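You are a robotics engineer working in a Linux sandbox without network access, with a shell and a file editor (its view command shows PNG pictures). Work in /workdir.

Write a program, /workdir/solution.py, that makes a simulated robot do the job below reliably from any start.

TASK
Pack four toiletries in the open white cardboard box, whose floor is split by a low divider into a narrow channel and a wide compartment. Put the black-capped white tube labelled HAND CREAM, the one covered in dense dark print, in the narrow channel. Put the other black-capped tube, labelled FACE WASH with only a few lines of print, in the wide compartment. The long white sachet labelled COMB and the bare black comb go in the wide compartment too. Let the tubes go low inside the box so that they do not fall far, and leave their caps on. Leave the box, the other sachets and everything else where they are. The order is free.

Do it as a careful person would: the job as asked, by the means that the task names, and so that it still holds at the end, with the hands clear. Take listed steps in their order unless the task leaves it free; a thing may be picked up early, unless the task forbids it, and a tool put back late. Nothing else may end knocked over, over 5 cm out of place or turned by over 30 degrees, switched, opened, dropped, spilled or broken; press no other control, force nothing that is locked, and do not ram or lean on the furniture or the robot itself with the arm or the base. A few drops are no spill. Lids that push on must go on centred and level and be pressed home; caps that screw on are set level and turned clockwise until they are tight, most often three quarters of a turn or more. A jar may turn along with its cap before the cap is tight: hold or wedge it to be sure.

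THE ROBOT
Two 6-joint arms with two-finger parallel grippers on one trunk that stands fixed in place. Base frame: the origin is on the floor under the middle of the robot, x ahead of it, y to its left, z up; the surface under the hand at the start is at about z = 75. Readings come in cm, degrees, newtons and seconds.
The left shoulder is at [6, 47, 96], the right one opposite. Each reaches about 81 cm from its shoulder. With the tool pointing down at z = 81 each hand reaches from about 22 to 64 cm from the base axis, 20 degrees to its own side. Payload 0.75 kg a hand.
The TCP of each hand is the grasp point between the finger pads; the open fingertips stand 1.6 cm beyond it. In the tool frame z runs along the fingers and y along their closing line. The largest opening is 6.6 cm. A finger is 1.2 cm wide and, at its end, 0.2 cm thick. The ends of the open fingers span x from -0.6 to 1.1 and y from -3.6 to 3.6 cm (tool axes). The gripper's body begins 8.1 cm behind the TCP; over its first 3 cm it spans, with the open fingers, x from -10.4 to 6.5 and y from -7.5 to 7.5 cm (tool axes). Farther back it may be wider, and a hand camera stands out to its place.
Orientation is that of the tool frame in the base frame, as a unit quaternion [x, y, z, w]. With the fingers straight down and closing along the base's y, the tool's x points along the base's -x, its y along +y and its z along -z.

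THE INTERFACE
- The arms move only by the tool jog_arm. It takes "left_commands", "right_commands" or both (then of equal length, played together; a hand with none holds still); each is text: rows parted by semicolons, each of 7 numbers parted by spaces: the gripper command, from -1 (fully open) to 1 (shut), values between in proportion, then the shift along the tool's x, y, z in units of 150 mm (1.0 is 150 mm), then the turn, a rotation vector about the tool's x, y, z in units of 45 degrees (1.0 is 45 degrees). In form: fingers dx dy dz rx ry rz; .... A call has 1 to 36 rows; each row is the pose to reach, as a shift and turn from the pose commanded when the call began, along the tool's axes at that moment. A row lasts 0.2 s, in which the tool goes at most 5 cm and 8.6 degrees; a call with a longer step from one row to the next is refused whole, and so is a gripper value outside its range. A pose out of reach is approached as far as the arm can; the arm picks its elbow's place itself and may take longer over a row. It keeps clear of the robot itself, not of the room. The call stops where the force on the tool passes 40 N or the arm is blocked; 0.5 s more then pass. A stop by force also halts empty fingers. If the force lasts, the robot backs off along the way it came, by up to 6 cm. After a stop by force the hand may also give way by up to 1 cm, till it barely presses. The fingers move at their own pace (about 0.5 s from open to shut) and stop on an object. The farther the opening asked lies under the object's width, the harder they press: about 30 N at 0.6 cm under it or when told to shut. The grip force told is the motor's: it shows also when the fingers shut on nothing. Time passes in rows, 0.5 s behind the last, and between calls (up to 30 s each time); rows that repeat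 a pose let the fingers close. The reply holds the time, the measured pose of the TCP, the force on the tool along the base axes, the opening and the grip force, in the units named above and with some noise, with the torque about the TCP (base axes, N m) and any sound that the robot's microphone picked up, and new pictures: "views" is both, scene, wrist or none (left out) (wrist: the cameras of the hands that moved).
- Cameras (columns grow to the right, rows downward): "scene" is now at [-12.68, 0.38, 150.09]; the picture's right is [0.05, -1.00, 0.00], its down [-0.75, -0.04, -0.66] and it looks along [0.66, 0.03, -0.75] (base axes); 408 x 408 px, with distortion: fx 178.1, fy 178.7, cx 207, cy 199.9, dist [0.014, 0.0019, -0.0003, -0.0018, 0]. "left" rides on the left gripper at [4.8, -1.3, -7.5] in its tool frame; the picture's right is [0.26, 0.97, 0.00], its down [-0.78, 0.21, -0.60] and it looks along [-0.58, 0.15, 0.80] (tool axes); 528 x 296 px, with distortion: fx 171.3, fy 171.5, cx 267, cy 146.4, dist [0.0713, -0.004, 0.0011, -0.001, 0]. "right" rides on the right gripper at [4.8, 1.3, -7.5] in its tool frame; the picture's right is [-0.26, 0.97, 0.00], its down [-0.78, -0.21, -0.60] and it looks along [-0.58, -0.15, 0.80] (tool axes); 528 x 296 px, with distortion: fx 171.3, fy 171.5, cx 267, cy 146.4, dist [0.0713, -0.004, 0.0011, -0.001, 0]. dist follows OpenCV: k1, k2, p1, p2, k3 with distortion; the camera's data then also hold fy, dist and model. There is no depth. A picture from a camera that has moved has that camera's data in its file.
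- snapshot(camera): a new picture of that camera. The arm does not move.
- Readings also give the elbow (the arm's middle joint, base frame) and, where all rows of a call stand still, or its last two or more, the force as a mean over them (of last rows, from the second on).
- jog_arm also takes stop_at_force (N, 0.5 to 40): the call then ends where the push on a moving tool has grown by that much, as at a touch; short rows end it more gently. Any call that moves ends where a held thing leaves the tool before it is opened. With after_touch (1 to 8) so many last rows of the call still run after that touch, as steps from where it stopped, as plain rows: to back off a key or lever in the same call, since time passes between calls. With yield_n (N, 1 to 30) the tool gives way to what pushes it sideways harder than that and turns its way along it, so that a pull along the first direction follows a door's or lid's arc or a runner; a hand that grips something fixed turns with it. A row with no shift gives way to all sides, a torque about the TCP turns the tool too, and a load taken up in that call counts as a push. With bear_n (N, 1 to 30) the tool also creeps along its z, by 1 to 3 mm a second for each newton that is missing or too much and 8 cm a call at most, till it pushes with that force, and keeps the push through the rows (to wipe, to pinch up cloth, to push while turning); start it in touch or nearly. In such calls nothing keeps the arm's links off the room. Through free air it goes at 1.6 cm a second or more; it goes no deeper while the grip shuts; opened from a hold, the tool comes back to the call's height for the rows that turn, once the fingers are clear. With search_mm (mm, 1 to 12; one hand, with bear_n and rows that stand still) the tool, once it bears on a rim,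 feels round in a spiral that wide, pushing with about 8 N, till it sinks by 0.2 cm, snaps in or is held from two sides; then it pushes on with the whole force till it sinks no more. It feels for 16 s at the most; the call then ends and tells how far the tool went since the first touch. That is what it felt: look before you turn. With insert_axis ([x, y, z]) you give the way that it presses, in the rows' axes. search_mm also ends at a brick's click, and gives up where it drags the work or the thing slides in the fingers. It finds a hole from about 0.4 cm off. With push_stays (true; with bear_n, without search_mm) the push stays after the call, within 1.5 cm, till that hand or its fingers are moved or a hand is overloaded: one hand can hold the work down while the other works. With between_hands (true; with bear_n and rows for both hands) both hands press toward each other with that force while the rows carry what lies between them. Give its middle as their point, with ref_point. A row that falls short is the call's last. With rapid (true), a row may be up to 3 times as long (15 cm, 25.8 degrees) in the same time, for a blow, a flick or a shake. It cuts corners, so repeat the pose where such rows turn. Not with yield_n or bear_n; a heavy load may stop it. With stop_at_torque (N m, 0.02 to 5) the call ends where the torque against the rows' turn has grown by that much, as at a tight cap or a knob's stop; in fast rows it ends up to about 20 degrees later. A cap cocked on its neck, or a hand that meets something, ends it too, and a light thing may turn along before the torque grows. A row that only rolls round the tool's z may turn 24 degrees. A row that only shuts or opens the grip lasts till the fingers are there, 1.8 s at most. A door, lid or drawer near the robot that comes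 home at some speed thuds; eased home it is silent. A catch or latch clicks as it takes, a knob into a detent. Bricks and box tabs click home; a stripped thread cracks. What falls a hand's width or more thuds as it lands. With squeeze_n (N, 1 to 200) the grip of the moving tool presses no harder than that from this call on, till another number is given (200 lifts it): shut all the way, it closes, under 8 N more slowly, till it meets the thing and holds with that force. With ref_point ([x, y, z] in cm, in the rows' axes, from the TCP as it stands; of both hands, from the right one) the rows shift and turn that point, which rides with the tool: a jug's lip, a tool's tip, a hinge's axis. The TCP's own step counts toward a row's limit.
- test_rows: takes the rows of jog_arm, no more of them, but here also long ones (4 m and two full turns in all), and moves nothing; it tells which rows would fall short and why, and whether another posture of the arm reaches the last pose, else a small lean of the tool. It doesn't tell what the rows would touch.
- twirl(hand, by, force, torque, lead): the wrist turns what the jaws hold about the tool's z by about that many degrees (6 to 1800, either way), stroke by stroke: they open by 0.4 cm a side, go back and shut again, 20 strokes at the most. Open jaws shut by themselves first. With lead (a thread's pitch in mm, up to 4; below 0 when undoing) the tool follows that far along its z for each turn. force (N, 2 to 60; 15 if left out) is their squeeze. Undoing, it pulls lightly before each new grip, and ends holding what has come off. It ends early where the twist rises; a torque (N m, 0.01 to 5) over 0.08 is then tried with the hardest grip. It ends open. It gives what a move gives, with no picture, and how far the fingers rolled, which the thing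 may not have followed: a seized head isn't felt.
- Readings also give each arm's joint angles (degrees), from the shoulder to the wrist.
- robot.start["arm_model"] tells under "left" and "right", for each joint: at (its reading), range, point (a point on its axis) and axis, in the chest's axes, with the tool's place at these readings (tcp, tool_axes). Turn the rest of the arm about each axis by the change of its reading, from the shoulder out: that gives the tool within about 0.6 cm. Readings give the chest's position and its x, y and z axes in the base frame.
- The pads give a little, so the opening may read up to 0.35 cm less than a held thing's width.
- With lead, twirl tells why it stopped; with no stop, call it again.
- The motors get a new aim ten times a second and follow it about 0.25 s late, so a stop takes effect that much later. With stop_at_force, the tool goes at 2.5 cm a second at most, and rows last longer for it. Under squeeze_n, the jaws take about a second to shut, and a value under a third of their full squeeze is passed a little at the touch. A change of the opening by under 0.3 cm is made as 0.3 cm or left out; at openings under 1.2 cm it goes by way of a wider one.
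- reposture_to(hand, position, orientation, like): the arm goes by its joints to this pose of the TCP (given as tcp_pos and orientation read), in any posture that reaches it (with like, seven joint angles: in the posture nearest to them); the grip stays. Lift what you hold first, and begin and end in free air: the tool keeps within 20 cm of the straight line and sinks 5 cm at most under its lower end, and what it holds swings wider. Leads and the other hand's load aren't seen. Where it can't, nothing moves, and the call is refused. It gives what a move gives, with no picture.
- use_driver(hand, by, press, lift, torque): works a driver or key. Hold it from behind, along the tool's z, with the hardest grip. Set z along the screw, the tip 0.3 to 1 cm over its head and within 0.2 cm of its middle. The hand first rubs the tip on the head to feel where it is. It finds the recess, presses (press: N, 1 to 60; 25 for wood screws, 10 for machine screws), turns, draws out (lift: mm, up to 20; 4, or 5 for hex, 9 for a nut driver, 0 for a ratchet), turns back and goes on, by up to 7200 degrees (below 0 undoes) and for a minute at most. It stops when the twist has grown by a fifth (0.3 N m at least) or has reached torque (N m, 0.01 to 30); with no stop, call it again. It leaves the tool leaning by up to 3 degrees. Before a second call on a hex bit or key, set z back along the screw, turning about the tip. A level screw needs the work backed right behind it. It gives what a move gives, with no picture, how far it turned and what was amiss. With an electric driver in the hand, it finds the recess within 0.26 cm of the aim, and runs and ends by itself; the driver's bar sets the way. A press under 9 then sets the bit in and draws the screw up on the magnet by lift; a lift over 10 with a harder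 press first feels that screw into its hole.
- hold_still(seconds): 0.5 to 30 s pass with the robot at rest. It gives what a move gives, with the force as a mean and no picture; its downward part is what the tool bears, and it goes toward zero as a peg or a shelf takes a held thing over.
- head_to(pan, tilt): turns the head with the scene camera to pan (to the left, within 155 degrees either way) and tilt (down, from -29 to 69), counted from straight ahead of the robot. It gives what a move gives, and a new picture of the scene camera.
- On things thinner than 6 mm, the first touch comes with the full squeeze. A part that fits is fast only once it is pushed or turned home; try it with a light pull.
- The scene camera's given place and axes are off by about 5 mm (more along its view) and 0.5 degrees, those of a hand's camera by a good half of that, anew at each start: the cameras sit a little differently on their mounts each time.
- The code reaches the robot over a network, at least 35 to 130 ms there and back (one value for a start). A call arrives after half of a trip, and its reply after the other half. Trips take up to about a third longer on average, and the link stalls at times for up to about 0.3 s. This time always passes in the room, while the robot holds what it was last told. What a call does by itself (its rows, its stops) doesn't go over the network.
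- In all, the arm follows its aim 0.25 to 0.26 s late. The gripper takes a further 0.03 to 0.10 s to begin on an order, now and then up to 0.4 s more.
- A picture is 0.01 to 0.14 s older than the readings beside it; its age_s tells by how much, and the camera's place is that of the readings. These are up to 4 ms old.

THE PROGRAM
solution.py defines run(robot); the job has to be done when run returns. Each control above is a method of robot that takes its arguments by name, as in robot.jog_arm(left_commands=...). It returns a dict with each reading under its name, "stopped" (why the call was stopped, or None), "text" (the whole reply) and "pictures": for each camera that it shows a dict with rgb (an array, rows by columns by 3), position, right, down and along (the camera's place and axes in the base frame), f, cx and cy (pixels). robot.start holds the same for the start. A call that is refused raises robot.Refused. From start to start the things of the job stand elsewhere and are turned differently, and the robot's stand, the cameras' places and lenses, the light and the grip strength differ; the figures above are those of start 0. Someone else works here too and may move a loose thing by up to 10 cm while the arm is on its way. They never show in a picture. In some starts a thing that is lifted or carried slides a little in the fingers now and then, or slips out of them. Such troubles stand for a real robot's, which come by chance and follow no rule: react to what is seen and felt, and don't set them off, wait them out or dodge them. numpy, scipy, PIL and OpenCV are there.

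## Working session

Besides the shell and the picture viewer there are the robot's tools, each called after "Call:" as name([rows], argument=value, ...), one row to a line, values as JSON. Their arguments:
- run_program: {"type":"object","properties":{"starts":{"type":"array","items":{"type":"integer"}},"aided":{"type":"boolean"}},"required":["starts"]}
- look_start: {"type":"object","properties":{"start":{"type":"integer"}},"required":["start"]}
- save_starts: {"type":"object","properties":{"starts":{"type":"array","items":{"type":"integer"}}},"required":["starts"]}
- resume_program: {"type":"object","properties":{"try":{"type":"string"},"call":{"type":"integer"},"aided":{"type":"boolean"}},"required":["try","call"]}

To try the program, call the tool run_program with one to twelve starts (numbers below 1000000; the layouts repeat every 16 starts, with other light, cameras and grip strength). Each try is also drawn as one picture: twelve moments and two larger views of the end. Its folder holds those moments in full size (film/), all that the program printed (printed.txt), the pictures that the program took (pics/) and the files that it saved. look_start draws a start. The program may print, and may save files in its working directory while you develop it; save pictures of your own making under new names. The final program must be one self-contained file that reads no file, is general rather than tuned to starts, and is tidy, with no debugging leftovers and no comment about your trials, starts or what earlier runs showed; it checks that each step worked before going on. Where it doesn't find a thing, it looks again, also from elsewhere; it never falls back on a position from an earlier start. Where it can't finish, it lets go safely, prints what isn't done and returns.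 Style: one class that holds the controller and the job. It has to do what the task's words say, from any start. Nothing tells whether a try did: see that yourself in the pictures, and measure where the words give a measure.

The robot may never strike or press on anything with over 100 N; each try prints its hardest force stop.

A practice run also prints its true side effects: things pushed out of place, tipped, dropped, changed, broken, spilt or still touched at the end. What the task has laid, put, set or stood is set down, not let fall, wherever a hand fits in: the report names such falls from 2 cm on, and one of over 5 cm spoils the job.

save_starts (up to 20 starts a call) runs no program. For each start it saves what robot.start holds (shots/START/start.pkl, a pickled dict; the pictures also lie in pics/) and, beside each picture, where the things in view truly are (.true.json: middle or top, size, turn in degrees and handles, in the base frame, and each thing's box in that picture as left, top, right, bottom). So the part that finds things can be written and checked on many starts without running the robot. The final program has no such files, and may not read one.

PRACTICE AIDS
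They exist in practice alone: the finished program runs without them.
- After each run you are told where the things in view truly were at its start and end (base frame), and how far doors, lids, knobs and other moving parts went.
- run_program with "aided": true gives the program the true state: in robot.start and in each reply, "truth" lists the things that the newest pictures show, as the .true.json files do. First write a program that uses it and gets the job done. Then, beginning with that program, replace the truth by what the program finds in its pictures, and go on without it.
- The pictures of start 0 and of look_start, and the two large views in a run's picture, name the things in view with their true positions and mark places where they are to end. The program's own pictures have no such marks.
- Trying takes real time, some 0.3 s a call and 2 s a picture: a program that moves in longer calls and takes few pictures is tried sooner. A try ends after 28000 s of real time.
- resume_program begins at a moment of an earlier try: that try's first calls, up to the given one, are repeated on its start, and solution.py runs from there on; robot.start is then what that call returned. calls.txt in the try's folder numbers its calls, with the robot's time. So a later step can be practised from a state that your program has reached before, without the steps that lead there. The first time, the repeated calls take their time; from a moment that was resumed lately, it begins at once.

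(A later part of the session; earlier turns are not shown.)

```bash
cd /workdir && wc -l src/*.py && cat dev/build.sh && cat src/a_geom.py src/b_things.py
```

```text
  291 src/a_geom.py
  162 src/b_things.py
  133 src/c_arm.py
  200 src/d_plan.py
  711 src/e_job.py
 1497 total
#!/bin/bash
cd /workdir
if [ "$1" = final ]; then cat src/*.py > solution.py
elif [ "$1" = fault ]; then cat src/*.py dev/wrap.py dev/fault.py > solution.py; echo "ONLY=tuple(KIND); WEAK=(1,4); $2" >> solution.py
else cat src/*.py dev/wrap.py > solution.py; fi
python3 -c "import ast;ast.parse(open('solution.py').read())" && wc -l solution.py
import contextlib
import itertools

import cv2
import numpy as np
from scipy import ndimage
from scipy.spatial.transform import Rotation

TABLE_Z = 75.0
DOWN = np.diag([-1.0, 1.0, -1.0])
SIDE = {"left": 1, "right": -1}

# The box: x away from the robot, y to the left, origin under its middle.
BOX_OUT = np.array([11.7, 15.7])
BOX_IN = np.array([11.1, 15.1])
RIM = 15.0
FLOOR = 0.3
DIVIDER = ((-11.1, 4.3, FLOOR), (11.1, 8.15, 2.55))
BLOCKS = (DIVIDER,
          ((-11.1, 11.9, FLOOR), (-2.3, 15.1, 2.6)),
          ((3.8, 11.9, FLOOR), (11.1, 15.1, 2.6)),
          ((-11.1, -15.1, FLOOR), (11.1, -10.6, 2.3)))
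WALLS = (((-11.7, -15.7, 0), (-11.1, 15.7, RIM)), ((11.1, -15.7, 0), (11.7, 15.7, RIM)),
         ((-11.7, -15.7, 0), (11.7, -15.1, RIM)), ((-11.7, 15.1, 0), (11.7, 15.7, RIM)))


# ---------------------------------------------------------------- poses

def turn(axes, *angles):
    """Product of turns about the named axes; arrays of angles give a stack."""
    out = np.eye(3)
    for axis, angle in zip(axes, angles):
        i, j, k = np.roll((0, 1, 2), -"xyz".index(axis))
        c, s = np.cos(np.radians(angle)), np.sin(np.radians(angle))
        step = np.zeros(np.shape(c) + (3, 3))
        step[..., i, i], step[..., j, j], step[..., k, k], step[..., j, k], step[..., k, j] = 1, c, c, -s, s
        out = out @ step
    return out


def vector(x, y, z):
    return np.stack(np.broadcast_arrays(x, y, z), -1).astype(float)


def excess(x):
    return np.maximum(x, 0)


def pose(position=(0, 0, 0), rotation=np.eye(3)):
    """4 x 4 transform, or a stack of them."""
    position, rotation = np.asarray(position, float), np.asarray(rotation, float)
    out = np.zeros(np.broadcast_shapes(position.shape[:-1], rotation.shape[:-2]) + (4, 4))
    out[..., :3, :3], out[..., :3, 3], out[..., 3, 3] = rotation, position, 1
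    return out


def flat_pose(x, y, yaw, z=TABLE_Z):
    return pose(vector(x, y, z), turn("z", yaw))


def inv(t):
    back = np.swapaxes(t[..., :3, :3], -1, -2)
    return pose(-(back @ t[..., :3, 3:])[..., 0], back)


def apply(t, points):
    return np.asarray(points, float) @ np.swapaxes(t[..., :3, :3], -1, -2) + t[..., None, :3, 3]


def nudged(t, x):
    """Pose t shifted by x[:3] and turned about its own origin by x[3:], in the outer axes."""
    return pose(t[:3, 3] + x[:3], Rotation.from_rotvec(x[3:6], degrees=True).as_matrix() @ t[:3, :3])


def difference(a, b):
    """The x for which nudged(b, x) is a."""
    spin = Rotation.from_matrix(a[:3, :3] @ b[:3, :3].T).as_rotvec(degrees=True)
    return np.r_[a[:3, 3] - b[:3, 3], spin]


def yaw_of(t):
    return np.degrees(np.arctan2(t[..., 1, 0], t[..., 0, 0]))


def along(a, b, step):
    return np.linspace(a, b, max(2, int(np.ceil(np.linalg.norm(np.subtract(a, b)) / step)) + 1))


# ---------------------------------------------------------------- pictures

def camera_pose(picture):
    axes = np.array([picture["right"], picture["down"], picture["along"]], float).T
    return pose(picture["position"], Rotation.from_matrix(axes).as_matrix())


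def project(picture, points):
    """Pixels of points given in the camera's frame, and which of them are in view."""
    depth = np.maximum(points[..., 2], 1e-3)
    x, y = np.clip(points[..., 0] / depth, -2.5, 2.5), np.clip(points[..., 1] / depth, -2.5, 2.5)
    k1, k2, p1, p2, k3 = picture["dist"]
    r2 = np.minimum(x * x + y * y, 4)
    k = 1 + r2 * (k1 + r2 * (k2 + r2 * k3))
    u = picture["cx"] + picture["f"] * (x * k + 2 * p1 * x * y + p2 * (r2 + 2 * x * x))
    v = picture["cy"] + picture["fy"] * (y * k + p1 * (r2 + 2 * y * y) + 2 * p2 * x * y)
    rows, cols = picture["rgb"].shape[:2]
    return np.stack([u, v], -1), (depth > 0.5) & (u > 1) & (u < cols - 2) & (v > 1) & (v < rows - 2)


def sample(image, uv):
    if not len(uv):
        return np.zeros((0, 1), np.float32)
    uv = uv.astype(np.float32).reshape(len(uv), -1, 2)
    return cv2.remap(image, uv[..., 0], uv[..., 1], cv2.INTER_LINEAR, borderMode=cv2.BORDER_REPLICATE)


def channels(picture):
    """Log brightness in blue, where white stands out from wood, and in red, where black does."""
    rgb = cv2.GaussianBlur(picture["rgb"].astype(np.float32), (0, 0), 0.7)
    return np.log(rgb[..., 2] + 20), np.log(rgb[..., 0] + 20)


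def edge_points(segments, step):
    """Rows of point, tangent, way to the brighter side, channel, and whether that side is known."""
    rows = []
    for a, b, bright, channel, known in segments:
        tangent = np.subtract(b, a) / np.linalg.norm(np.subtract(b, a))
        line = along(a, b, step)
        rows += [np.r_[p, tangent, bright, channel, known] for p in (line[1:] + line[:-1]) / 2]
    return np.array(rows)


def hidden(points, eye, solids):
    """Which points the axis-parallel solids hide from the eye."""
    ray = eye - points
    ray = np.where(np.abs(ray) < 1e-9, 1e-9, ray)
    out = np.zeros(len(points), bool)
    for low, high in solids:
        a, b = (np.add(low, 0.03) - points) / ray, (np.subtract(high, 0.03) - points) / ray
        enter, leave = np.minimum(a, b).max(1), np.maximum(a, b).min(1)
        out |= (enter < leave) & (leave > 0) & (enter < 1)
    return out


def linearise(picture, edges, to_camera, x, blocked):
    """Pixels, normals and normal flow per parameter of those edge points that can be seen."""
    here = to_camera(x)
    uv, seen = project(picture, apply(here, edges[:, :3]))
    tangent = project(picture, apply(here, edges[:, :3] + 0.05 * edges[:, 3:6]))[0] - uv
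    length = np.linalg.norm(tangent, axis=1)
    tangent /= length[:, None] + 1e-9
    normal = tangent[:, ::-1] * [1, -1]
    side = project(picture, apply(here, edges[:, :3] + 0.05 * edges[:, 6:9]))[0] - uv
    normal *= np.where((side * normal).sum(1) < 0, -1, 1)[:, None]
    flow = np.stack([((project(picture, apply(to_camera(x + 0.01 * e), edges[:, :3]))[0] - uv) * normal).sum(1)
                     for e in np.eye(len(x))], 1) / 0.01
    seen &= length > 0.02
    seen &= sample(blocked, uv)[:, 0] < 0.5
    return edges[seen], uv[seen], tangent[seen], normal[seen], flow[seen]


def edge_strength(planes, blocked, edges, uv, tangent, normal, reach):
    """Contrast of the wanted kind at each pixel's step along every point's normal."""
    steps = np.arange(-reach - 1, reach + 2)
    line = uv[:, None] + steps[None, :, None] * normal[:, None]
    profiles = [sum(sample(plane, line + k * tangent[:, None]) for k in (-2, -1, 0, 1, 2)) / 5 for plane in planes]
    profile = np.where(edges[:, 9:10] > 0, profiles[1], profiles[0])
    slope = (profile[:, 2:] - profile[:, :-2]) / 2
    slope = np.where(edges[:, 10:11] > 0, np.maximum(slope, 0), np.abs(slope))
    return slope * (sample(blocked, line[:, 1:-1]) < 0.5)


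def register(picture, model, to_camera, sigma, blocked=None, search=40):
    """Fit model edges to a picture.

    to_camera(x) takes the model into the camera's frame, sigma is the prior spread of x about
    zero and model(eye) gives the edge points. Returns x, its information matrix and the support:
    the share of the points that lie on an edge, or less where the ends or one long side are missed.
    """
    sigma = np.asarray(sigma, float)
    planes = channels(picture)
    blocked = np.zeros(planes[0].shape, np.float32) if blocked is None else blocked
    rng = np.random.default_rng(0)
    x = np.zeros(len(sigma))
    prior = np.diag(sigma ** -2)

    def visible(x):
        return linearise(picture, model(inv(to_camera(x))[:3, 3]), to_camera, x, blocked)

    for reach, spread in ((search, 1.0), (search // 3, 0.4)) if search else ():
        edges, uv, tangent, normal, flow = visible(x)
        if len(edges) < 12:
            return x, prior, 0.0
        table = np.tanh(edge_strength(planes, blocked, edges, uv, tangent, normal, reach) / 0.03)
        table -= ndimage.uniform_filter1d(table, 15, axis=1)
        trials = rng.normal(size=(3000, len(x))) * sigma * spread
        for blur in reach * np.array([0.1, 0.08, 0.06, 0.045, 0.03, 0.02]):
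            soft = ndimage.gaussian_filter1d(table, max(blur, 0.7), axis=1) * max(blur, 1)
            soft[:, [0, -1]] = 0
            index = np.clip(np.rint(trials @ flow.T).astype(int) + reach, 0, 2 * reach)
            score = soft[np.arange(len(edges)), index].mean(1) - 0.004 * (((x + trials) / sigma) ** 2).sum(1)
            elite = trials[np.argsort(-score)[:60]]
            scatter = np.linalg.cholesky(np.linalg.inv(flow.T @ flow / len(flow) / (1.5 * blur) ** 2
                                                       + prior / (0.4 * spread) ** 2))
            trials = np.vstack([elite, np.repeat(elite, 40, 0) + rng.normal(size=(2400, len(x))) @ scatter.T])
        x = x + elite[0]

    for reach in (5, 4, 3, 3, 3):
        edges, uv, tangent, normal, flow = visible(x)
        if len(edges) < 12:
            return x, prior, 0.0
        table = edge_strength(planes, blocked, edges, uv, tangent, normal, reach)
        steps = np.arange(-reach, reach + 1)
        peak = np.argmax(table * np.exp(-0.5 * (steps / reach) ** 2), 1).clip(1, 2 * reach - 1)
        before, top, after = (table[np.arange(len(peak)), peak + k] for k in (-1, 0, 1))
        offset = steps[peak] + np.clip(0.5 * (after - before) / np.maximum(2 * top - before - after, 1e-6), -1, 1)
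        found = (top > 0.01) & (top >= before) & (top >= after)
        step = np.zeros(len(x))
        for _ in range(4):
            miss = offset - flow @ step
            weight = found * np.tanh(top / 0.04) / (1 + miss ** 2) / 6
            information = flow.T @ (flow * weight[:, None]) + prior
            step = np.linalg.solve(information, flow.T @ (weight * offset) - prior @ x)
        x = x + step
    good, across = found & (np.abs(miss) < 1.5), np.abs(edges[:, 3]) < 0.5
    parts = across, ~across & (edges[:, 1] > 0), ~across & (edges[:, 1] < 0)
    return x, information, float(min(good.mean(), *(good[part].mean() + 0.35 if part.sum() > 5 else 1 for part in parts)))


def box_segments():
    """The edges of the box, each with the way to its brighter side where that is known."""
    out = []
    corners = np.array([(1, 1), (-1, 1), (-1, -1), (1, -1)])
    for a, b in zip(corners, np.roll(corners, -1, 0)):
        outward = np.r_[(a + b) / 2, 0]
        out.append((np.r_[a * BOX_OUT, RIM], np.r_[b * BOX_OUT, RIM], -outward, 0, 1))
        out.append((np.r_[a * BOX_IN, RIM], np.r_[b * BOX_IN, RIM], outward, 0, 1))
        out.append((np.r_[a * BOX_OUT, 0], np.r_[b * BOX_OUT, 0], (0, 0, 1), 0, 1))
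        out.append((np.r_[a * BOX_OUT, 0], np.r_[a * BOX_OUT, RIM], -outward, 0, 0))
        out.append((np.r_[a * BOX_IN, 2.6], np.r_[a * BOX_IN, RIM], outward, 0, 0))
    for (x0, y0, _), (x1, y1, z) in BLOCKS:
        for y, way in ((y0, 1), (y1, -1)):
            if abs(y) < BOX_IN[1]:
                out.append(((x0, y, z), (x1, y, z), (0, way, 0), 0, 1))
        for x, way in ((x0, 1), (x1, -1)):
            out.append(((x, y0, z), (x, y1, z), (way, 0, 0), 0, 1))
    return out


BOX_EDGES = edge_points(box_segments(), 0.7)
BOX_OUTLINE = np.vstack([BOX_EDGES[BOX_EDGES[:, 2] == RIM][::2],
                         edge_points([(np.r_[-BOX_OUT, 0], np.r_[BOX_OUT * (-1, 1), 0], (1, 0, 0), 0, 1)], 1.4)])


def box_model(eye):
    return BOX_EDGES[~hidden(BOX_EDGES[:, :3], eye, WALLS + BLOCKS)]


def finger_edges(gap):
    """The outline of the fingertips in the tool's frame, as a hand's camera sees it."""
    half, out = gap / 2, []
    for s in (-1, 1):
        out.append(((-0.1, s * half, 1.6), (-2.06, s * (half + 0.6), -3), (-1, -s, 0), 1, 1))
        out.append(((-0.1, s * half, 1.6), (0.84, s * half, 1.6), (0, -s, 0.5), 1, 1))
        out.append(((0.84, s * (half + 0.25), 1.6), (1.49, s * (half + 1.52), -1.5), (1, 0, 0.3), 1, 1))
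    return edge_points(out, 0.15)


def finger_slices(gap, side):
    """Corners of a finger's cross-sections from its tip to the rail: z, x from and to, y from and to."""
    slices = ((1.6, -0.3, 0.85, 0, 0.25), (-3, -2.1, 1.85, 0.4, 2.2), (-4.1, -2.5, 2.9, 0.5, 2.6),
              (-5.2, -2.8, 3.25, 0.6, 2.8), (-6, -2.4, 2.6, 0.7, 2.8), (-7.5, -1.7, 2.2, 0.7, 2.8))
    return np.array([[(x, side * (gap / 2 + y), z) for x, y in ((x0, y0), (x1, y0), (x1, y1), (x0, y1))]
                     for z, x0, x1, y0, y1 in slices])


def silhouette(picture, to_camera, solids, grow):
    """Mask of convex solids, each given by its corners."""
    mask = np.zeros(picture["rgb"].shape[:2], np.uint8)
    for corners in solids:
        a, b = np.triu_indices(len(corners), 1)
        points = apply(to_camera, np.linspace(corners[a], corners[b], 12).reshape(-1, 3))
        points = points[points[:, 2] > 0.4 * np.abs(points[:, :2]).max(1)]
        if len(points) > 2:
            cv2.fillConvexPoly(mask, cv2.convexHull(np.rint(project(picture, points)[0]).astype(np.int32)), 1)
    return cv2.dilate(mask, np.ones((2 * grow + 1, 2 * grow + 1), np.uint8)).astype(np.float32)


def finger_mask(picture, mount, gap):
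    parts = [slices[i:i + 2].reshape(-1, 3) for slices in (finger_slices(gap, 1), finger_slices(gap, -1))
             for i in range(len(slices) - 1)]
    return silhouette(picture, inv(mount), parts, 4)


# ---------------------------------------------------------------- the things

def sections(rows):
    rows = np.array(rows, float)
    x = along(rows[0, 0], rows[-1, 0], 0.35)
    return np.stack([np.interp(x, rows[:, 0], column) for column in rows.T], 1)


# Oval cross-sections of each thing as it lies: x, middle y and z, half width, half thickness, blackness.
SHAPES = {
    "tube": sections([(-6.1, 0, 1.31, 1.2, 1.2, 1), (-4.3, 0, 1.2, 1.2, 1.2, 1), (-4.2, 0, 1.19, 1.2, 1.17, 0),
                      (0, 0, 0.9, 1.54, 0.9, 0), (3, 0, 0.69, 1.78, 0.5, 0), (5.05, 0, 0.55, 1.95, 0.08, 0)]),
    "sachet": sections([(-8, 0, 0.45, 2.8, 0.05, 0), (-6, 0, 0.45, 2.72, 0.42, 0),
                        (6, 0, 0.45, 2.72, 0.42, 0), (8, 0, 0.45, 2.8, 0.05, 0)]),
    "comb": sections([(-9.1, 0.2, 0.2, 1.0, 0.2, 1), (-8.4, 0.15, 0.2, 1.1, 0.2, 1), (-4.4, 0.15, 0.2, 1.1, 0.2, 1),
                      (-1.3, 0.4, 0.2, 0.85, 0.2, 1), (0, 0, 0.2, 1.25, 0.2, 1), (9.1, 0, 0.2, 1.25, 0.2, 1)]),
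}
# An altered comb lies on its other side. An altered sachet has been pinched, and only its ends keep their shape.
ALTERED = {"comb": SHAPES["comb"] * (1, -1, 1, 1, 1, 1), "sachet": SHAPES["sachet"][np.abs(SHAPES["sachet"][:, 0]) > 3.5]}
SHOULDER_X = -4.25
KIND = {"hand cream": "tube", "face wash": "tube", "sachet": "sachet", "comb": "comb"}


def section_at(kind, x):
    return np.stack([np.interp(x, SHAPES[kind][:, 0], column) for column in SHAPES[kind].T], -1)


def surface(rows, angles):
    """Points round cross-sections, the angles counted from +y toward +z."""
    x, y, z, a, b = (rows[..., k, None] for k in range(5))
    angles = np.radians(angles)
    return np.stack(np.broadcast_arrays(x, y + a * np.cos(angles), z + b * np.sin(angles)), -1).reshape(-1, 3)


HULLS = {kind: surface(section_at(kind, np.linspace(rows[0, 0], rows[-1, 0], 7)), np.arange(0, 360, 60))
         for kind, rows in SHAPES.items()}
# Points on a thing's black part and on the pale beside it, and the least contrast between the two.
BLACK = {"tube": (surface(section_at("tube", np.linspace(-5.8, -4.6, 6)), np.linspace(60, 120, 5)),
                  surface(section_at("tube", np.linspace(-3.5, 4, 20)), np.linspace(60, 120, 5)), 0.6),
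         "comb": (vector(np.linspace(-8, 8, 30), [[-0.3], [0], [0.3]], 0.4).reshape(-1, 3),
                  vector(np.linspace(-8, 8, 30), [[-2], [2]], 0).reshape(-1, 3), 0.4)}


def outline(kind, eye, altered=False):
    """Edge points of a thing as seen from a point of its own frame."""
    rows = (ALTERED if altered else SHAPES)[kind]
    x, y, z, a, b, black = rows.T
    black = np.rint(black)
    curves = []
    for side in (-1, 1):
        normal = side * np.c_[0 * x, eye[2] - z, y - eye[1]]
        normal /= np.linalg.norm(normal, axis=1)[:, None]
        reach = normal[:, 1:] * np.c_[a, b]
        points = np.c_[x, np.c_[y, z] + reach * np.c_[a, b] / np.linalg.norm(reach, axis=1)[:, None]]
        curves.append((points, normal * (2 * black - 1)[:, None], black))
    facing = np.degrees(np.arctan2(eye[2] - z[0], eye[1] - y[0]))
    ends = [(rows[0], -1, eye[0] < x[0]), (rows[-1], 1, eye[0] > x[-1])]
    if kind == "tube":
        ends.append((np.r_[section_at(kind, SHOULDER_X)[:5], 0], -1, False))
    for row, way, open_end in ends:
        count = int(2 * row[3] / 0.25)
        if row[4] > 0.5:
            points = surface(row, facing + 180 * open_end + np.linspace(-60, 60, count))
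        else:
            points = row[:3] + np.outer(np.linspace(-0.85, 0.85, count), (0, row[3], 0))
        curves.append((points, np.tile((way * (2 * row[5] - 1), 0, 0), (count, 1)), np.full(count, row[5])))
    out = []
    for points, bright, channel in curves:
        tangent = np.gradient(points, axis=0)
        out.append(np.c_[points, tangent / np.linalg.norm(tangent, axis=1)[:, None], bright, channel, 1 + 0 * channel])
    return np.vstack(out)


def thing_mask(picture, to_camera, kind):
    return silhouette(picture, to_camera, [HULLS[kind]], 5)


def box_mask(picture, to_camera):
    corners = np.array(list(itertools.product(*zip(np.r_[-BOX_OUT, 0], np.r_[BOX_OUT, RIM]))))
    return silhouette(picture, to_camera, [corners], 0)


def opening_mask(picture, to_camera):
    corners = np.array(list(itertools.product(*zip(-BOX_IN, BOX_IN), [RIM])))
    return silhouette(picture, to_camera, [corners], 0)


def search(picture, camera, edges, low, high, yaws, blocked=None, black=None, cell=0.3):
    """Try an outline at every place of a level patch and at every turn.

    camera is the camera's pose in the patch's frame, whose z = 0 is what the thing stands on.
    With black, only places count where the thing's black part is black.
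    Returns the separate best matches as (score, x, y, yaw), the best first.
    """
    pad = int(np.linalg.norm(edges[:, :2], axis=1).max() / cell) + 2
    xs, ys = (np.arange(a - pad * cell, b + pad * cell, cell) for a, b in zip(low, high))
    grid = np.stack(np.meshgrid(xs, ys, [0.0], indexing="ij"), -1)[:, :, 0]
    planes = channels(picture)
    blocked = np.zeros(planes[0].shape, np.float32) if blocked is None else blocked
    kinds, group = np.unique(np.rint(np.c_[edges[:, 6:10], edges[:, 2] / RIM]), axis=0, return_inverse=True)
    size = len(xs) - 2 * pad, len(ys) - 2 * pad

    def from_above(channel, points):
        uv, seen = project(picture, apply(inv(camera), grid + (0, 0, points[:, 2].mean())))
        seen = (seen & (sample(blocked, uv) < 0.5)).astype(np.float32)
        return cv2.GaussianBlur(sample(planes[channel], uv), (0, 0), 0.8), cv2.erode(seen, np.ones((3, 3)))

    def gather(plane, points, yaw):
        cells = np.rint(points[:, :3] @ turn("z", yaw)[:2].T / cell).astype(int) + pad
        return sum((plane[i:i + size[0], j:j + size[1]] for i, j in cells), np.zeros(size, np.float32))

    layers = [from_above(int(kind[3]), edges[group == k]) for k, kind in enumerate(kinds)]
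    layers = [(np.gradient(tone, cell), seen) for tone, seen in layers]
    patches = [(points[::2], *from_above(1, points)) for points in black[:2]] if black else []
    best, best_yaw = np.full(size, -1, np.float32), np.zeros(size)
    for yaw in yaws:
        total, count = np.zeros((2, 2, *size), np.float32)
        for k, ((dx, dy), seen) in enumerate(layers):
            way = (turn("z", yaw) @ kinds[k, :3]).astype(np.float32)
            across = np.abs(dx * way[1] - dy * way[0])
            fit = np.tanh((dx * way[0] + dy * way[1] - 0.5 * across) / 0.12) * seen
            for side in (0, 1):
                points = edges[(group == k) & ((edges[:, 1] > 0) == side)]
                total[side] += gather(fit, points, yaw)
                count[side] += gather(seen, points, yaw)
        halves = total / np.maximum(count, 0.35 * len(edges))
        score = (halves.min(0) + halves.mean(0)) / 2
        if black:
            (dark, shown), (pale, beside) = ((gather(tone * seen, points, yaw), gather(seen, points, yaw) + 1e-6)
                                             for points, tone, seen in patches)
            score *= (pale / beside - dark / shown > black[2]) & (np.minimum(shown, beside) > 5)
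        best_yaw[score > best] = yaw
        best = np.maximum(best, score)
    peaks = np.argwhere(best == ndimage.maximum_filter(best, int(5 / cell)))
    return sorted(((float(best[i, j]), xs[i + pad], ys[j + pad], best_yaw[i, j]) for i, j in peaks), reverse=True)[:6]


def print_share(picture, to_camera):
    """How much of a tube's upper face is dark print."""
    rows = section_at("tube", np.linspace(-3.2, 4.2, 90))
    uv, seen = project(picture, apply(to_camera, surface(rows, np.linspace(55, 125, 20))))
    face = sample(channels(picture)[1], uv.reshape(90, 20, 2))
    ink = cv2.morphologyEx(face, cv2.MORPH_CLOSE, np.ones((25, 1))) - face
    return float(ink.ravel()[seen].mean()) if seen.any() else 0.0


TUBE_FACE = surface(section_at("tube", np.linspace(-3.2, 4.4, 100)), np.linspace(68, 112, 8))


def lettering(picture, blocked):
    """The thin dark strokes of a picture, about a mean of zero."""
    ink = cv2.morphologyEx(channels(picture)[1], cv2.MORPH_BLACKHAT, np.ones((9, 9)))
    return np.tanh((cv2.GaussianBlur(ink, (0, 0), 1.2) - cv2.GaussianBlur(ink, (0, 0), 5)) / 0.04) * (1 - blocked)


def print_pattern(picture, strokes, to_camera):
    """The strokes on a tube's upper face as a unit vector, for one pose or a stack of them."""
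    uv, seen = project(picture, apply(to_camera, TUBE_FACE))
    pattern = sample(strokes, uv).reshape(seen.shape) * seen
    return pattern / (np.linalg.norm(pattern, axis=-1, keepdims=True) + 1e-6)
```

```bash
cd /workdir && cat src/c_arm.py
```

```text
# ---------------------------------------------------------------- the arms

UPPER_ARM = np.array([5.955, 0, 30.0])
FOREARM = 30.0
WRIST_TO_TCP = 19.98
# The wrist's distance from the shoulder: beyond the easy reach, joint friction reads as a large force.
EASY_REACH, REACH = 56.0, 60.0
WRIST_TO_TOOL = np.array([[0, 0, 1.0], [0, 1, 0], [-1, 0, 0]])
JOINT_LOW = np.array([-150, -90, 20, -115, 12, -166])
JOINT_HIGH = np.array([150, 67, 170, 115, 114, 166])
DECK_X, DECK_Z = 17.5, 83.5
OPEN = 6.6


def shoulder(hand):
    return np.array([6.0, 47.0 * SIDE[hand], 96.0])


def forward(hand, q):
    """The tool's pose at these joint angles."""
    s, q = SIDE[hand], np.moveaxis(q, -1, 0)
    upper = turn("zy", -s * q[0], q[1])
    fore = upper @ turn("y", q[2] - 90)
    tool = fore @ turn("xyx", -s * q[3], q[4], -s * q[5]) @ WRIST_TO_TOOL
    return pose(shoulder(hand) + upper @ UPPER_ARM + FOREARM * fore[..., 0] + WRIST_TO_TCP * tool[..., 2], tool)


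def wrist_of(hand, tool):
    """The wrist as seen from the shoulder."""
    return tool[..., :3, 3] - WRIST_TO_TCP * tool[..., :3, 2] - shoulder(hand)


def joints(hand, tool):
    """The joint angles for this pose of the tool, elbow up and wrist bent down."""
    s, w = SIDE[hand], wrist_of(hand, tool)
    a, b, d = np.linalg.norm(UPPER_ARM), FOREARM, np.linalg.norm(w, axis=-1)
    crook = np.arctan2(UPPER_ARM[0], UPPER_ARM[2])
    at_shoulder = np.arccos(np.clip((a * a + d * d - b * b) / (2 * a * d), -1, 1))
    at_elbow = np.arccos(np.clip((a * a + b * b - d * d) / (2 * a * b), -1, 1))
    heading, lean, bend = np.degrees([np.arctan2(w[..., 1], w[..., 0]), np.arccos(w[..., 2] / d) - crook - at_shoulder,
                                      np.pi + crook - at_elbow])
    m = np.swapaxes(turn("zy", heading, lean + bend - 90), -1, -2) @ tool[..., :3, :3] @ WRIST_TO_TOOL.T
    twist, flex, roll = np.degrees([np.arctan2(m[..., 1, 0], -m[..., 2, 0]), np.arccos(np.clip(m[..., 0, 0], -1, 1)),
                                    np.arctan2(m[..., 0, 1], m[..., 0, 2])])
    return np.stack([-s * heading, lean, bend, -s * twist, flex, -s * roll], -1)


def strain(hand, tool):
    """Cost of stretching the arm to a pose; it is steep beyond what the arm can do."""
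    q, reach = joints(hand, tool), np.linalg.norm(wrist_of(hand, tool), axis=-1)
    return (0.06 * excess(reach - EASY_REACH) ** 2 + 10 * excess(reach - REACH)
            + 2 * (excess(JOINT_LOW - q) + excess(q - JOINT_HIGH)).sum(-1))


def raised(hand, tool, height):
    """The pose so much higher, drawn toward the shoulder so that a stretched arm stretches no more."""
    reach = np.clip(np.linalg.norm(wrist_of(hand, tool), axis=-1), EASY_REACH, REACH)
    tool = pose(tool[..., :3, 3] + vector(0, 0, height), tool[..., :3, :3])
    w = wrist_of(hand, tool)
    radius = np.linalg.norm(w[..., :2], axis=-1)
    tool[..., :2, 3] -= w[..., :2] * excess(1 - np.sqrt(excess(reach ** 2 - w[..., 2] ** 2)) / radius)[..., None]
    return tool


def row_count(hand, q):
    """How many rows each step of a series of joint angles takes at full pace."""
    tools = forward(hand, q)
    steps = inv(tools[:-1]) @ tools[1:]
    spin = np.degrees(Rotation.from_matrix(steps[:, :3, :3]).magnitude())
    return np.maximum(np.linalg.norm(steps[:, :3, 3], axis=1) / 4, spin / 7)


def wire_box(low, high, step=1.2):
    corners = np.array(list(itertools.product(*zip(low, high))), float)
    return np.vstack([along(corners[i], corners[j], step) for i in range(8) for j in range(i) if i ^ j in (1, 2, 4)])


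def finger_points(gap):
    lines = [along(a, b, 0.9)[:-1] for side in (-1, 1) for corner in finger_slices(gap, side).swapaxes(0, 1)
             for a, b in zip(corner, corner[1:])]
    return np.vstack(lines)


def body_points(hand):
    """Rail, both camera housings, motor and wrist, in the tool's frame."""
    y = -1.3 * SIDE[hand]
    return np.unique(np.vstack([
        wire_box((-1.7, -7.5, -10.4), (2.2, 7.5, -7.5), 1.5), wire_box((4.5, y - 0.9, -9.4), (6.5, y + 0.9, -7.3), 2.5),
        wire_box((-10.4, -3, -13.9), (-6, 3, -9.9), 2.5), wire_box((-6, -3, -13), (-3.4, 3, -12), 3),
        wire_box((-3.4, -2.6, -17), (2, 2.6, -10), 2), wire_box((-3, -3, -23), (3, 3, -17), 2)]), axis=0)


BODY = {hand: body_points(hand) for hand in SIDE}


# ---------------------------------------------------------------- room to move

def corner_distance(aside, above):
    return np.hypot(excess(aside), excess(above)) + np.minimum(np.maximum(aside, above), 0)


def clearance(hand, tool, points, box):
    """Least distance of points of the tool, and of the forearm, from the box's walls and the robot's deck."""
    local = inv(box) @ tool
    inside = np.all(np.abs(local[..., :2, 3]) < BOX_IN, -1)[..., None]

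    def from_walls(p):
        u, v = np.abs(p[..., 0]), np.abs(p[..., 1])
        aside = np.where(inside, np.minimum(BOX_IN[0] - u, BOX_IN[1] - v), np.maximum(u - BOX_OUT[0], v - BOX_OUT[1]))
        return corner_distance(aside, p[..., 2] - RIM).min(-1)

    q = joints(hand, tool)
    elbow = shoulder(hand) + turn("zy", -SIDE[hand] * q[..., 0], q[..., 1]) @ UPPER_ARM
    forearm = np.linspace(shoulder(hand) + wrist_of(hand, tool), elbow, 10, axis=-2)
    world = apply(tool, points)
    return np.minimum.reduce([from_walls(apply(local, points)), from_walls(apply(inv(box), forearm)) - 3,
                              corner_distance(world[..., 0] - DECK_X, world[..., 2] - DECK_Z).min(-1) - 0.5])


def solid_distance(points, solids):
    """Least distance of points from solids, each a pose with its low and high corner."""
    least = np.full(points.shape[:-2], 9.0)
    for frame, low, high in solids:
        out = np.abs(apply(inv(frame), points) - np.add(low, high) / 2) - np.subtract(high, low) / 2
        least = np.minimum(least, corner_distance(np.maximum(out[..., 0], out[..., 1]), out[..., 2]).min(-1))
    return least


def crowding(distance, wanted):
    """Cost of having less room than wanted; it grows steeply below half of that."""
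    return excess(1 - distance / wanted) ** 2 + 5 * excess(wanted / 2 - distance)
```

```bash
cd /workdir && cat src/d_plan.py
```

```text
# ---------------------------------------------------------------- planning

GRIP_RANGE = {"tube": (-3.2, 3.4), "sachet": (-0.4, 0.4), "comb": (-7.5, 7.5)}
# The fingers' opening before they take a thing and after they let it go. They pinch up a fold of the sachet's film.
PICK_GAP = {"tube": 5.4, "sachet": 3.6, "comb": 4.0}
FREE_GAP = {"tube": 4.2, "sachet": 4.2, "comb": 3.1}
BALANCE = {"tube": (-1.3, 0, 0.98), "sachet": (0, 0, 0.45), "comb": (-0.3, 0.1, 0.2)}
MARGIN = {"tube": 0.9, "sachet": 2.4, "comb": 0.9}
MAX_PITCH = 42
TIP_X, TIP_Z = (-0.3, 0.85), 1.6
# Each compartment's floor, from its low to its high corner.
NARROW = np.array([(-11.1, 8.15), (11.1, 11.9)])
WIDE = np.array([(-11.1, -10.6), (11.1, 4.3)])
COMPARTMENT = {"hand cream": NARROW, "sachet": WIDE, "comb": WIDE, "face wash": WIDE}


def minimise(cost, low, high, start=None, size=48, rounds=50):
    """Differential evolution; cost takes one array for each parameter."""
    rng = np.random.default_rng(0)
    crowd = rng.uniform(low, high, (5 * size, len(low)))
    if start is not None:
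        crowd[:size] = np.clip(start + 0.1 * (crowd[:size] - crowd.mean(0)), low, high)
    costs = cost(*crowd.T)
    keep = np.argsort(costs)[:size]
    crowd, costs = crowd[keep], costs[keep]
    for _ in range(rounds):
        leader = crowd[np.argsort(costs)[rng.integers(size // 6, size=size)]]
        step = rng.uniform(0.3, 0.9, (size, 1)) * (leader - crowd + rng.permutation(crowd) - rng.permutation(crowd))
        trial = np.clip(crowd + step * (rng.random(crowd.shape) < 0.85), low, high)
        trial_costs = cost(*trial.T)
        better = trial_costs < costs
        crowd[better], costs[better] = trial[better], trial_costs[better]
    return float(costs.min()), crowd[np.argmin(costs)]


def width_at(kind, spot):
    return 2 * section_at(kind, spot)[..., 3]


def grip_pose(kind, spot, pitch, flip):
    """The tool in a thing's frame: fingertips on the surface, pads on either side of the spot."""
    rotation = turn("zy", 180 * flip, -pitch) @ DOWN
    section = section_at(kind, spot)
    height = np.max([-rotation[..., 2, :] @ (x, 0, TIP_Z) for x in TIP_X], 0)
    pad = np.mean(TIP_X) * rotation[..., 0]
    pad += rotation[..., 2] * ((section[..., 2] - height - pad[..., 2]) / rotation[..., 2, 2])[..., None]
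    return pose(vector(spot - pad[..., 0], section[..., 1], height), rotation)


def grip_cost(kind, spot, pitch):
    taper = np.abs(width_at(kind, spot + 0.9) - width_at(kind, spot - 0.9)) if kind == "comb" else 0
    return 0.4 * (pitch / MAX_PITCH) ** 2 + 0.012 * (spot - BALANCE[kind][0]) ** 2 + 3 * taper


def pick_cost(hand, kind, tool, box, solids):
    """Cost of coming down to this pose with open fingers."""
    fingers = finger_points(PICK_GAP[kind])
    points = np.vstack([fingers[::2], BODY[hand]])
    steps = np.array([tool, raised(hand, tool, 6), raised(hand, tool, 13)])
    return (strain(hand, steps).max(0) + 2 * crowding(clearance(hand, steps, points, box).min(0), 1.2)
            + crowding(solid_distance(apply(tool, fingers[fingers[:, 2] > -2]), solids), 0.6))


def lay_pose(kind, box, solids, u, v, yaw, slope, roll, lift):
    """A thing over a place of the box's floor, lift above first touch; also the height of what it touches."""
    thing = box @ pose(vector(u, v, 0), turn("zyx", yaw, slope, roll))
    points = apply(thing, HULLS[kind])
    ground = np.full(points.shape[:-1], box[2, 3] + FLOOR)
    for frame, low, high in solids:
        out = np.abs(apply(inv(frame), points) - np.add(low, high) / 2) - np.subtract(high, low) / 2
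        ground = np.maximum(ground, frame[2, 3] + high[2] - 2 * excess(out[..., :2].max(-1)))
    thing[..., 2, 3] += (ground - points[..., 2]).max(-1) + lift
    return thing, ground.max(-1) - box[2, 3] - FLOOR


def lay_cost(hand, name, grip, box, solids, *place):
    """Cost of letting go there: mostly how far the thing's middle has still to fall."""
    kind = KIND[name]
    thing, pile = lay_pose(kind, box, solids, *place)
    tool = thing @ grip
    fingers = finger_points(FREE_GAP[kind])
    body = np.vstack([fingers[::2], BODY[hand]])
    load = apply(inv(grip), HULLS[kind])
    steps = np.array([tool, *(raised(hand, tool, height) for height in (5, 10, 15))])
    room = np.minimum(clearance(hand, steps[:3], body, box).min(0), clearance(hand, steps, load, box).min(0))
    blocks = [(box, *block) for block in BLOCKS]
    tips = apply(tool, fingers[fingers[:, 2] > -2])
    fall = apply(thing, [BALANCE[kind]])[..., 0, 2] - BALANCE[kind][2] - box[2, 3] - FLOOR
    lying = apply(flat_pose(*place[:3], FLOOR), HULLS[kind])
    low, high = COMPARTMENT[name]
    if COMPARTMENT[name] is NARROW:
        fit = (0.5 * excess(0.4 - solid_distance(apply(box, lying), blocks))
               + 2 * excess(0.25 - solid_distance(apply(thing, HULLS[kind]), blocks)))
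    else:
        fit = crowding(np.minimum(lying[..., :2] - low, high - lying[..., :2]).min((-2, -1)), MARGIN[kind])
        if kind != "tube":
            fit = fit + 0.2 * np.minimum(lying[..., 1].max(-1) - low[1], high[1] - lying[..., 1].min(-1)) - 0.2 * width_at(kind, 5)
    return (fall + 0.2 * excess(fall - pile) ** 2 - 0.3 * pile + fit + strain(hand, steps).max(0) + 2 * crowding(room, 1.2)
            + 3 * excess(0.3 - solid_distance(tips, blocks + solids)) + 3 * excess(box[2, 3] + FLOOR - tips[..., 2].min(-1)))


def lay_bounds(name, yaw):
    """Limits of the place, turn, slope, roll and lift of a thing that points about along yaw."""
    (u0, v0), (u1, v1) = COMPARTMENT[name]
    if COMPARTMENT[name] is NARROW:
        return (u0, (v0 + v1) / 2 - 0.1, yaw - 1, -60, -35, 0), (u1, (v0 + v1) / 2 + 0.1, yaw + 1, 60, 35, 2)
    return (u0, v0, yaw - 90, -45, -30, 0), (u1, v1, yaw + 90, 45, 30, 2)


def plan_packing(hand, name, thing, box, solids, packed):
    """The cheapest grip and place, as (cost, grip, place); with thing None, any grip may be had."""
    kind, (first, last) = KIND[name], GRIP_RANGE[KIND[name]]
    plans = []
    for flip, yaw in itertools.product((0, 1), (0, 180)):
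        def cost(spot, pitch, *place):
            grip = grip_pose(kind, spot, pitch, flip)
            total = grip_cost(kind, spot, pitch) + lay_cost(hand, name, grip, box, packed, *place)
            return total if thing is None else total + pick_cost(hand, kind, thing @ grip, box, solids)

        low, high = lay_bounds(name, yaw)
        total, best = minimise(cost, (first, -MAX_PITCH, *low), (last, MAX_PITCH, *high))
        plans.append((total, (*best[:2], flip), best[2:]))
    return min(plans, key=lambda plan: plan[0])


def plan_place(hand, name, grip, box, packed, start):
    """The cheapest place for a thing as it is held, as (cost, place)."""
    low, high = lay_bounds(name, 180 * np.rint(start[2] / 180))
    return minimise(lambda *place: lay_cost(hand, name, grip, box, packed, *place), low, high, start)


def plan_relay(giver, taker, kind, thing, second, box, solids):
    """A grip and a free place on the table from where the taker gets the second grip, as (cost, grip, pose)."""
    first, last = GRIP_RANGE[kind]
    plans = []
    for flip in (0, 1):
        def cost(spot, pitch, x, y, yaw):
            grip, there = grip_pose(kind, spot, pitch, flip), flat_pose(x, y, yaw)
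            points = apply(there, HULLS[kind])
            room = np.minimum(solid_distance(points, solids + [(box, np.r_[-BOX_OUT, 0], np.r_[BOX_OUT, RIM])]),
                              points[..., 0].min(-1) - max(DECK_X + 3, box[0, 3] - 40))
            return (grip_cost(kind, spot, pitch) + pick_cost(giver, kind, thing @ grip, box, solids)
                    + pick_cost(giver, kind, there @ grip, box, solids) + crowding(room, 2)
                    + pick_cost(taker, kind, there @ second, box, solids) + 0.002 * np.abs(y - box[1, 3]))

        total, best = minimise(cost, (first, -MAX_PITCH, DECK_X, box[1, 3] - 25, -180),
                               (last, MAX_PITCH, box[0, 3], box[1, 3] + 20, 180), size=72)
        plans.append((total, (*best[:2], flip), flat_pose(*best[2:])))
    return min(plans, key=lambda plan: plan[0])


def plan_view(hand, picture, mount, targets, distance, box, now):
    """A pose from which the hand's camera sees the targets past its open fingers, as (cost, pose)."""
    free = np.pad(1 - finger_mask(picture, mount, OPEN), 1).astype(np.uint8)
    margin = cv2.distanceTransform(free, cv2.DIST_L2, 3) - cv2.distanceTransform(1 - free, cv2.DIST_L2, 3)
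    points = np.vstack([finger_points(OPEN)[::4], BODY[hand]])
    middle = targets.mean(0)
    in_box = apply(inv(box), targets)

    def tool_at(x, y, z, yaw, pitch):
        return pose(vector(x, y, z), turn("zy", yaw, -pitch) @ DOWN)

    def cost(*parameters):
        tool = tool_at(*parameters)
        camera = tool @ mount
        uv = project(picture, apply(inv(camera), targets))[0]
        within = np.clip(uv, 0, np.subtract(free.shape[::-1], 3))
        short = excess(12 - sample(margin, within + 1)) + np.abs(uv - within).sum(-1)
        eye = (inv(box) @ camera)[:, None, :3, 3]
        at_rim = in_box[:, :2] + (eye - in_box)[..., :2] * ((RIM - in_box[:, 2]) / np.maximum((eye - in_box)[..., 2], 1))[..., None]
        walled = (np.abs(in_box[:, :2]) < BOX_IN).all(-1) * excess(np.abs(at_rim) - BOX_IN).max(-1)
        return (3 * np.tanh(short / 40 + walled / 3).mean(-1) + 3 * strain(hand, tool)
                + 3 * crowding(clearance(hand, tool, points, box), 3.5) + 0.3 * (parameters[4] / 45) ** 2
                + (np.linalg.norm(camera[:, :3, 3] - middle, axis=1) / distance - 1) ** 2
                + 0.001 * np.abs(joints(hand, tool) - now).max(-1))

    total, best = minimise(cost, (*(middle[:2] - 25), TABLE_Z + 9, -180, -25), (*(middle[:2] + 25), TABLE_Z + 35, 180, 50))
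    return total, tool_at(*best)


def find_slide(picture, strokes, to_camera, held, pattern):
    """How a tube has slid and swung in the tool's frame since its print gave this pattern, and how well it matches."""
    def moved(x, z, swing):
        return pose(vector(x, 0, z), turn("y", swing))

    def likeness(*slide):
        return print_pattern(picture, strokes, to_camera @ moved(*slide) @ held) @ pattern

    def cost(x, z, swing):
        return 0.02 * (x ** 2 + z ** 2 + (swing / 20) ** 2) - likeness(x, z, swing)

    slide = np.zeros(3)
    if likeness(*slide) < 0.5:
        best = minimise(cost, (-2, -0.5, -60), (2, 1.5, 60), slide, size=150, rounds=30)[1]
        print("slide", round(likeness(*slide), 2), round(likeness(*best), 2), np.round(best, 1))
        if likeness(*best) > max(0.55, likeness(*slide) + 0.2):
            slide = best
    return moved(*slide), likeness(*slide)
```

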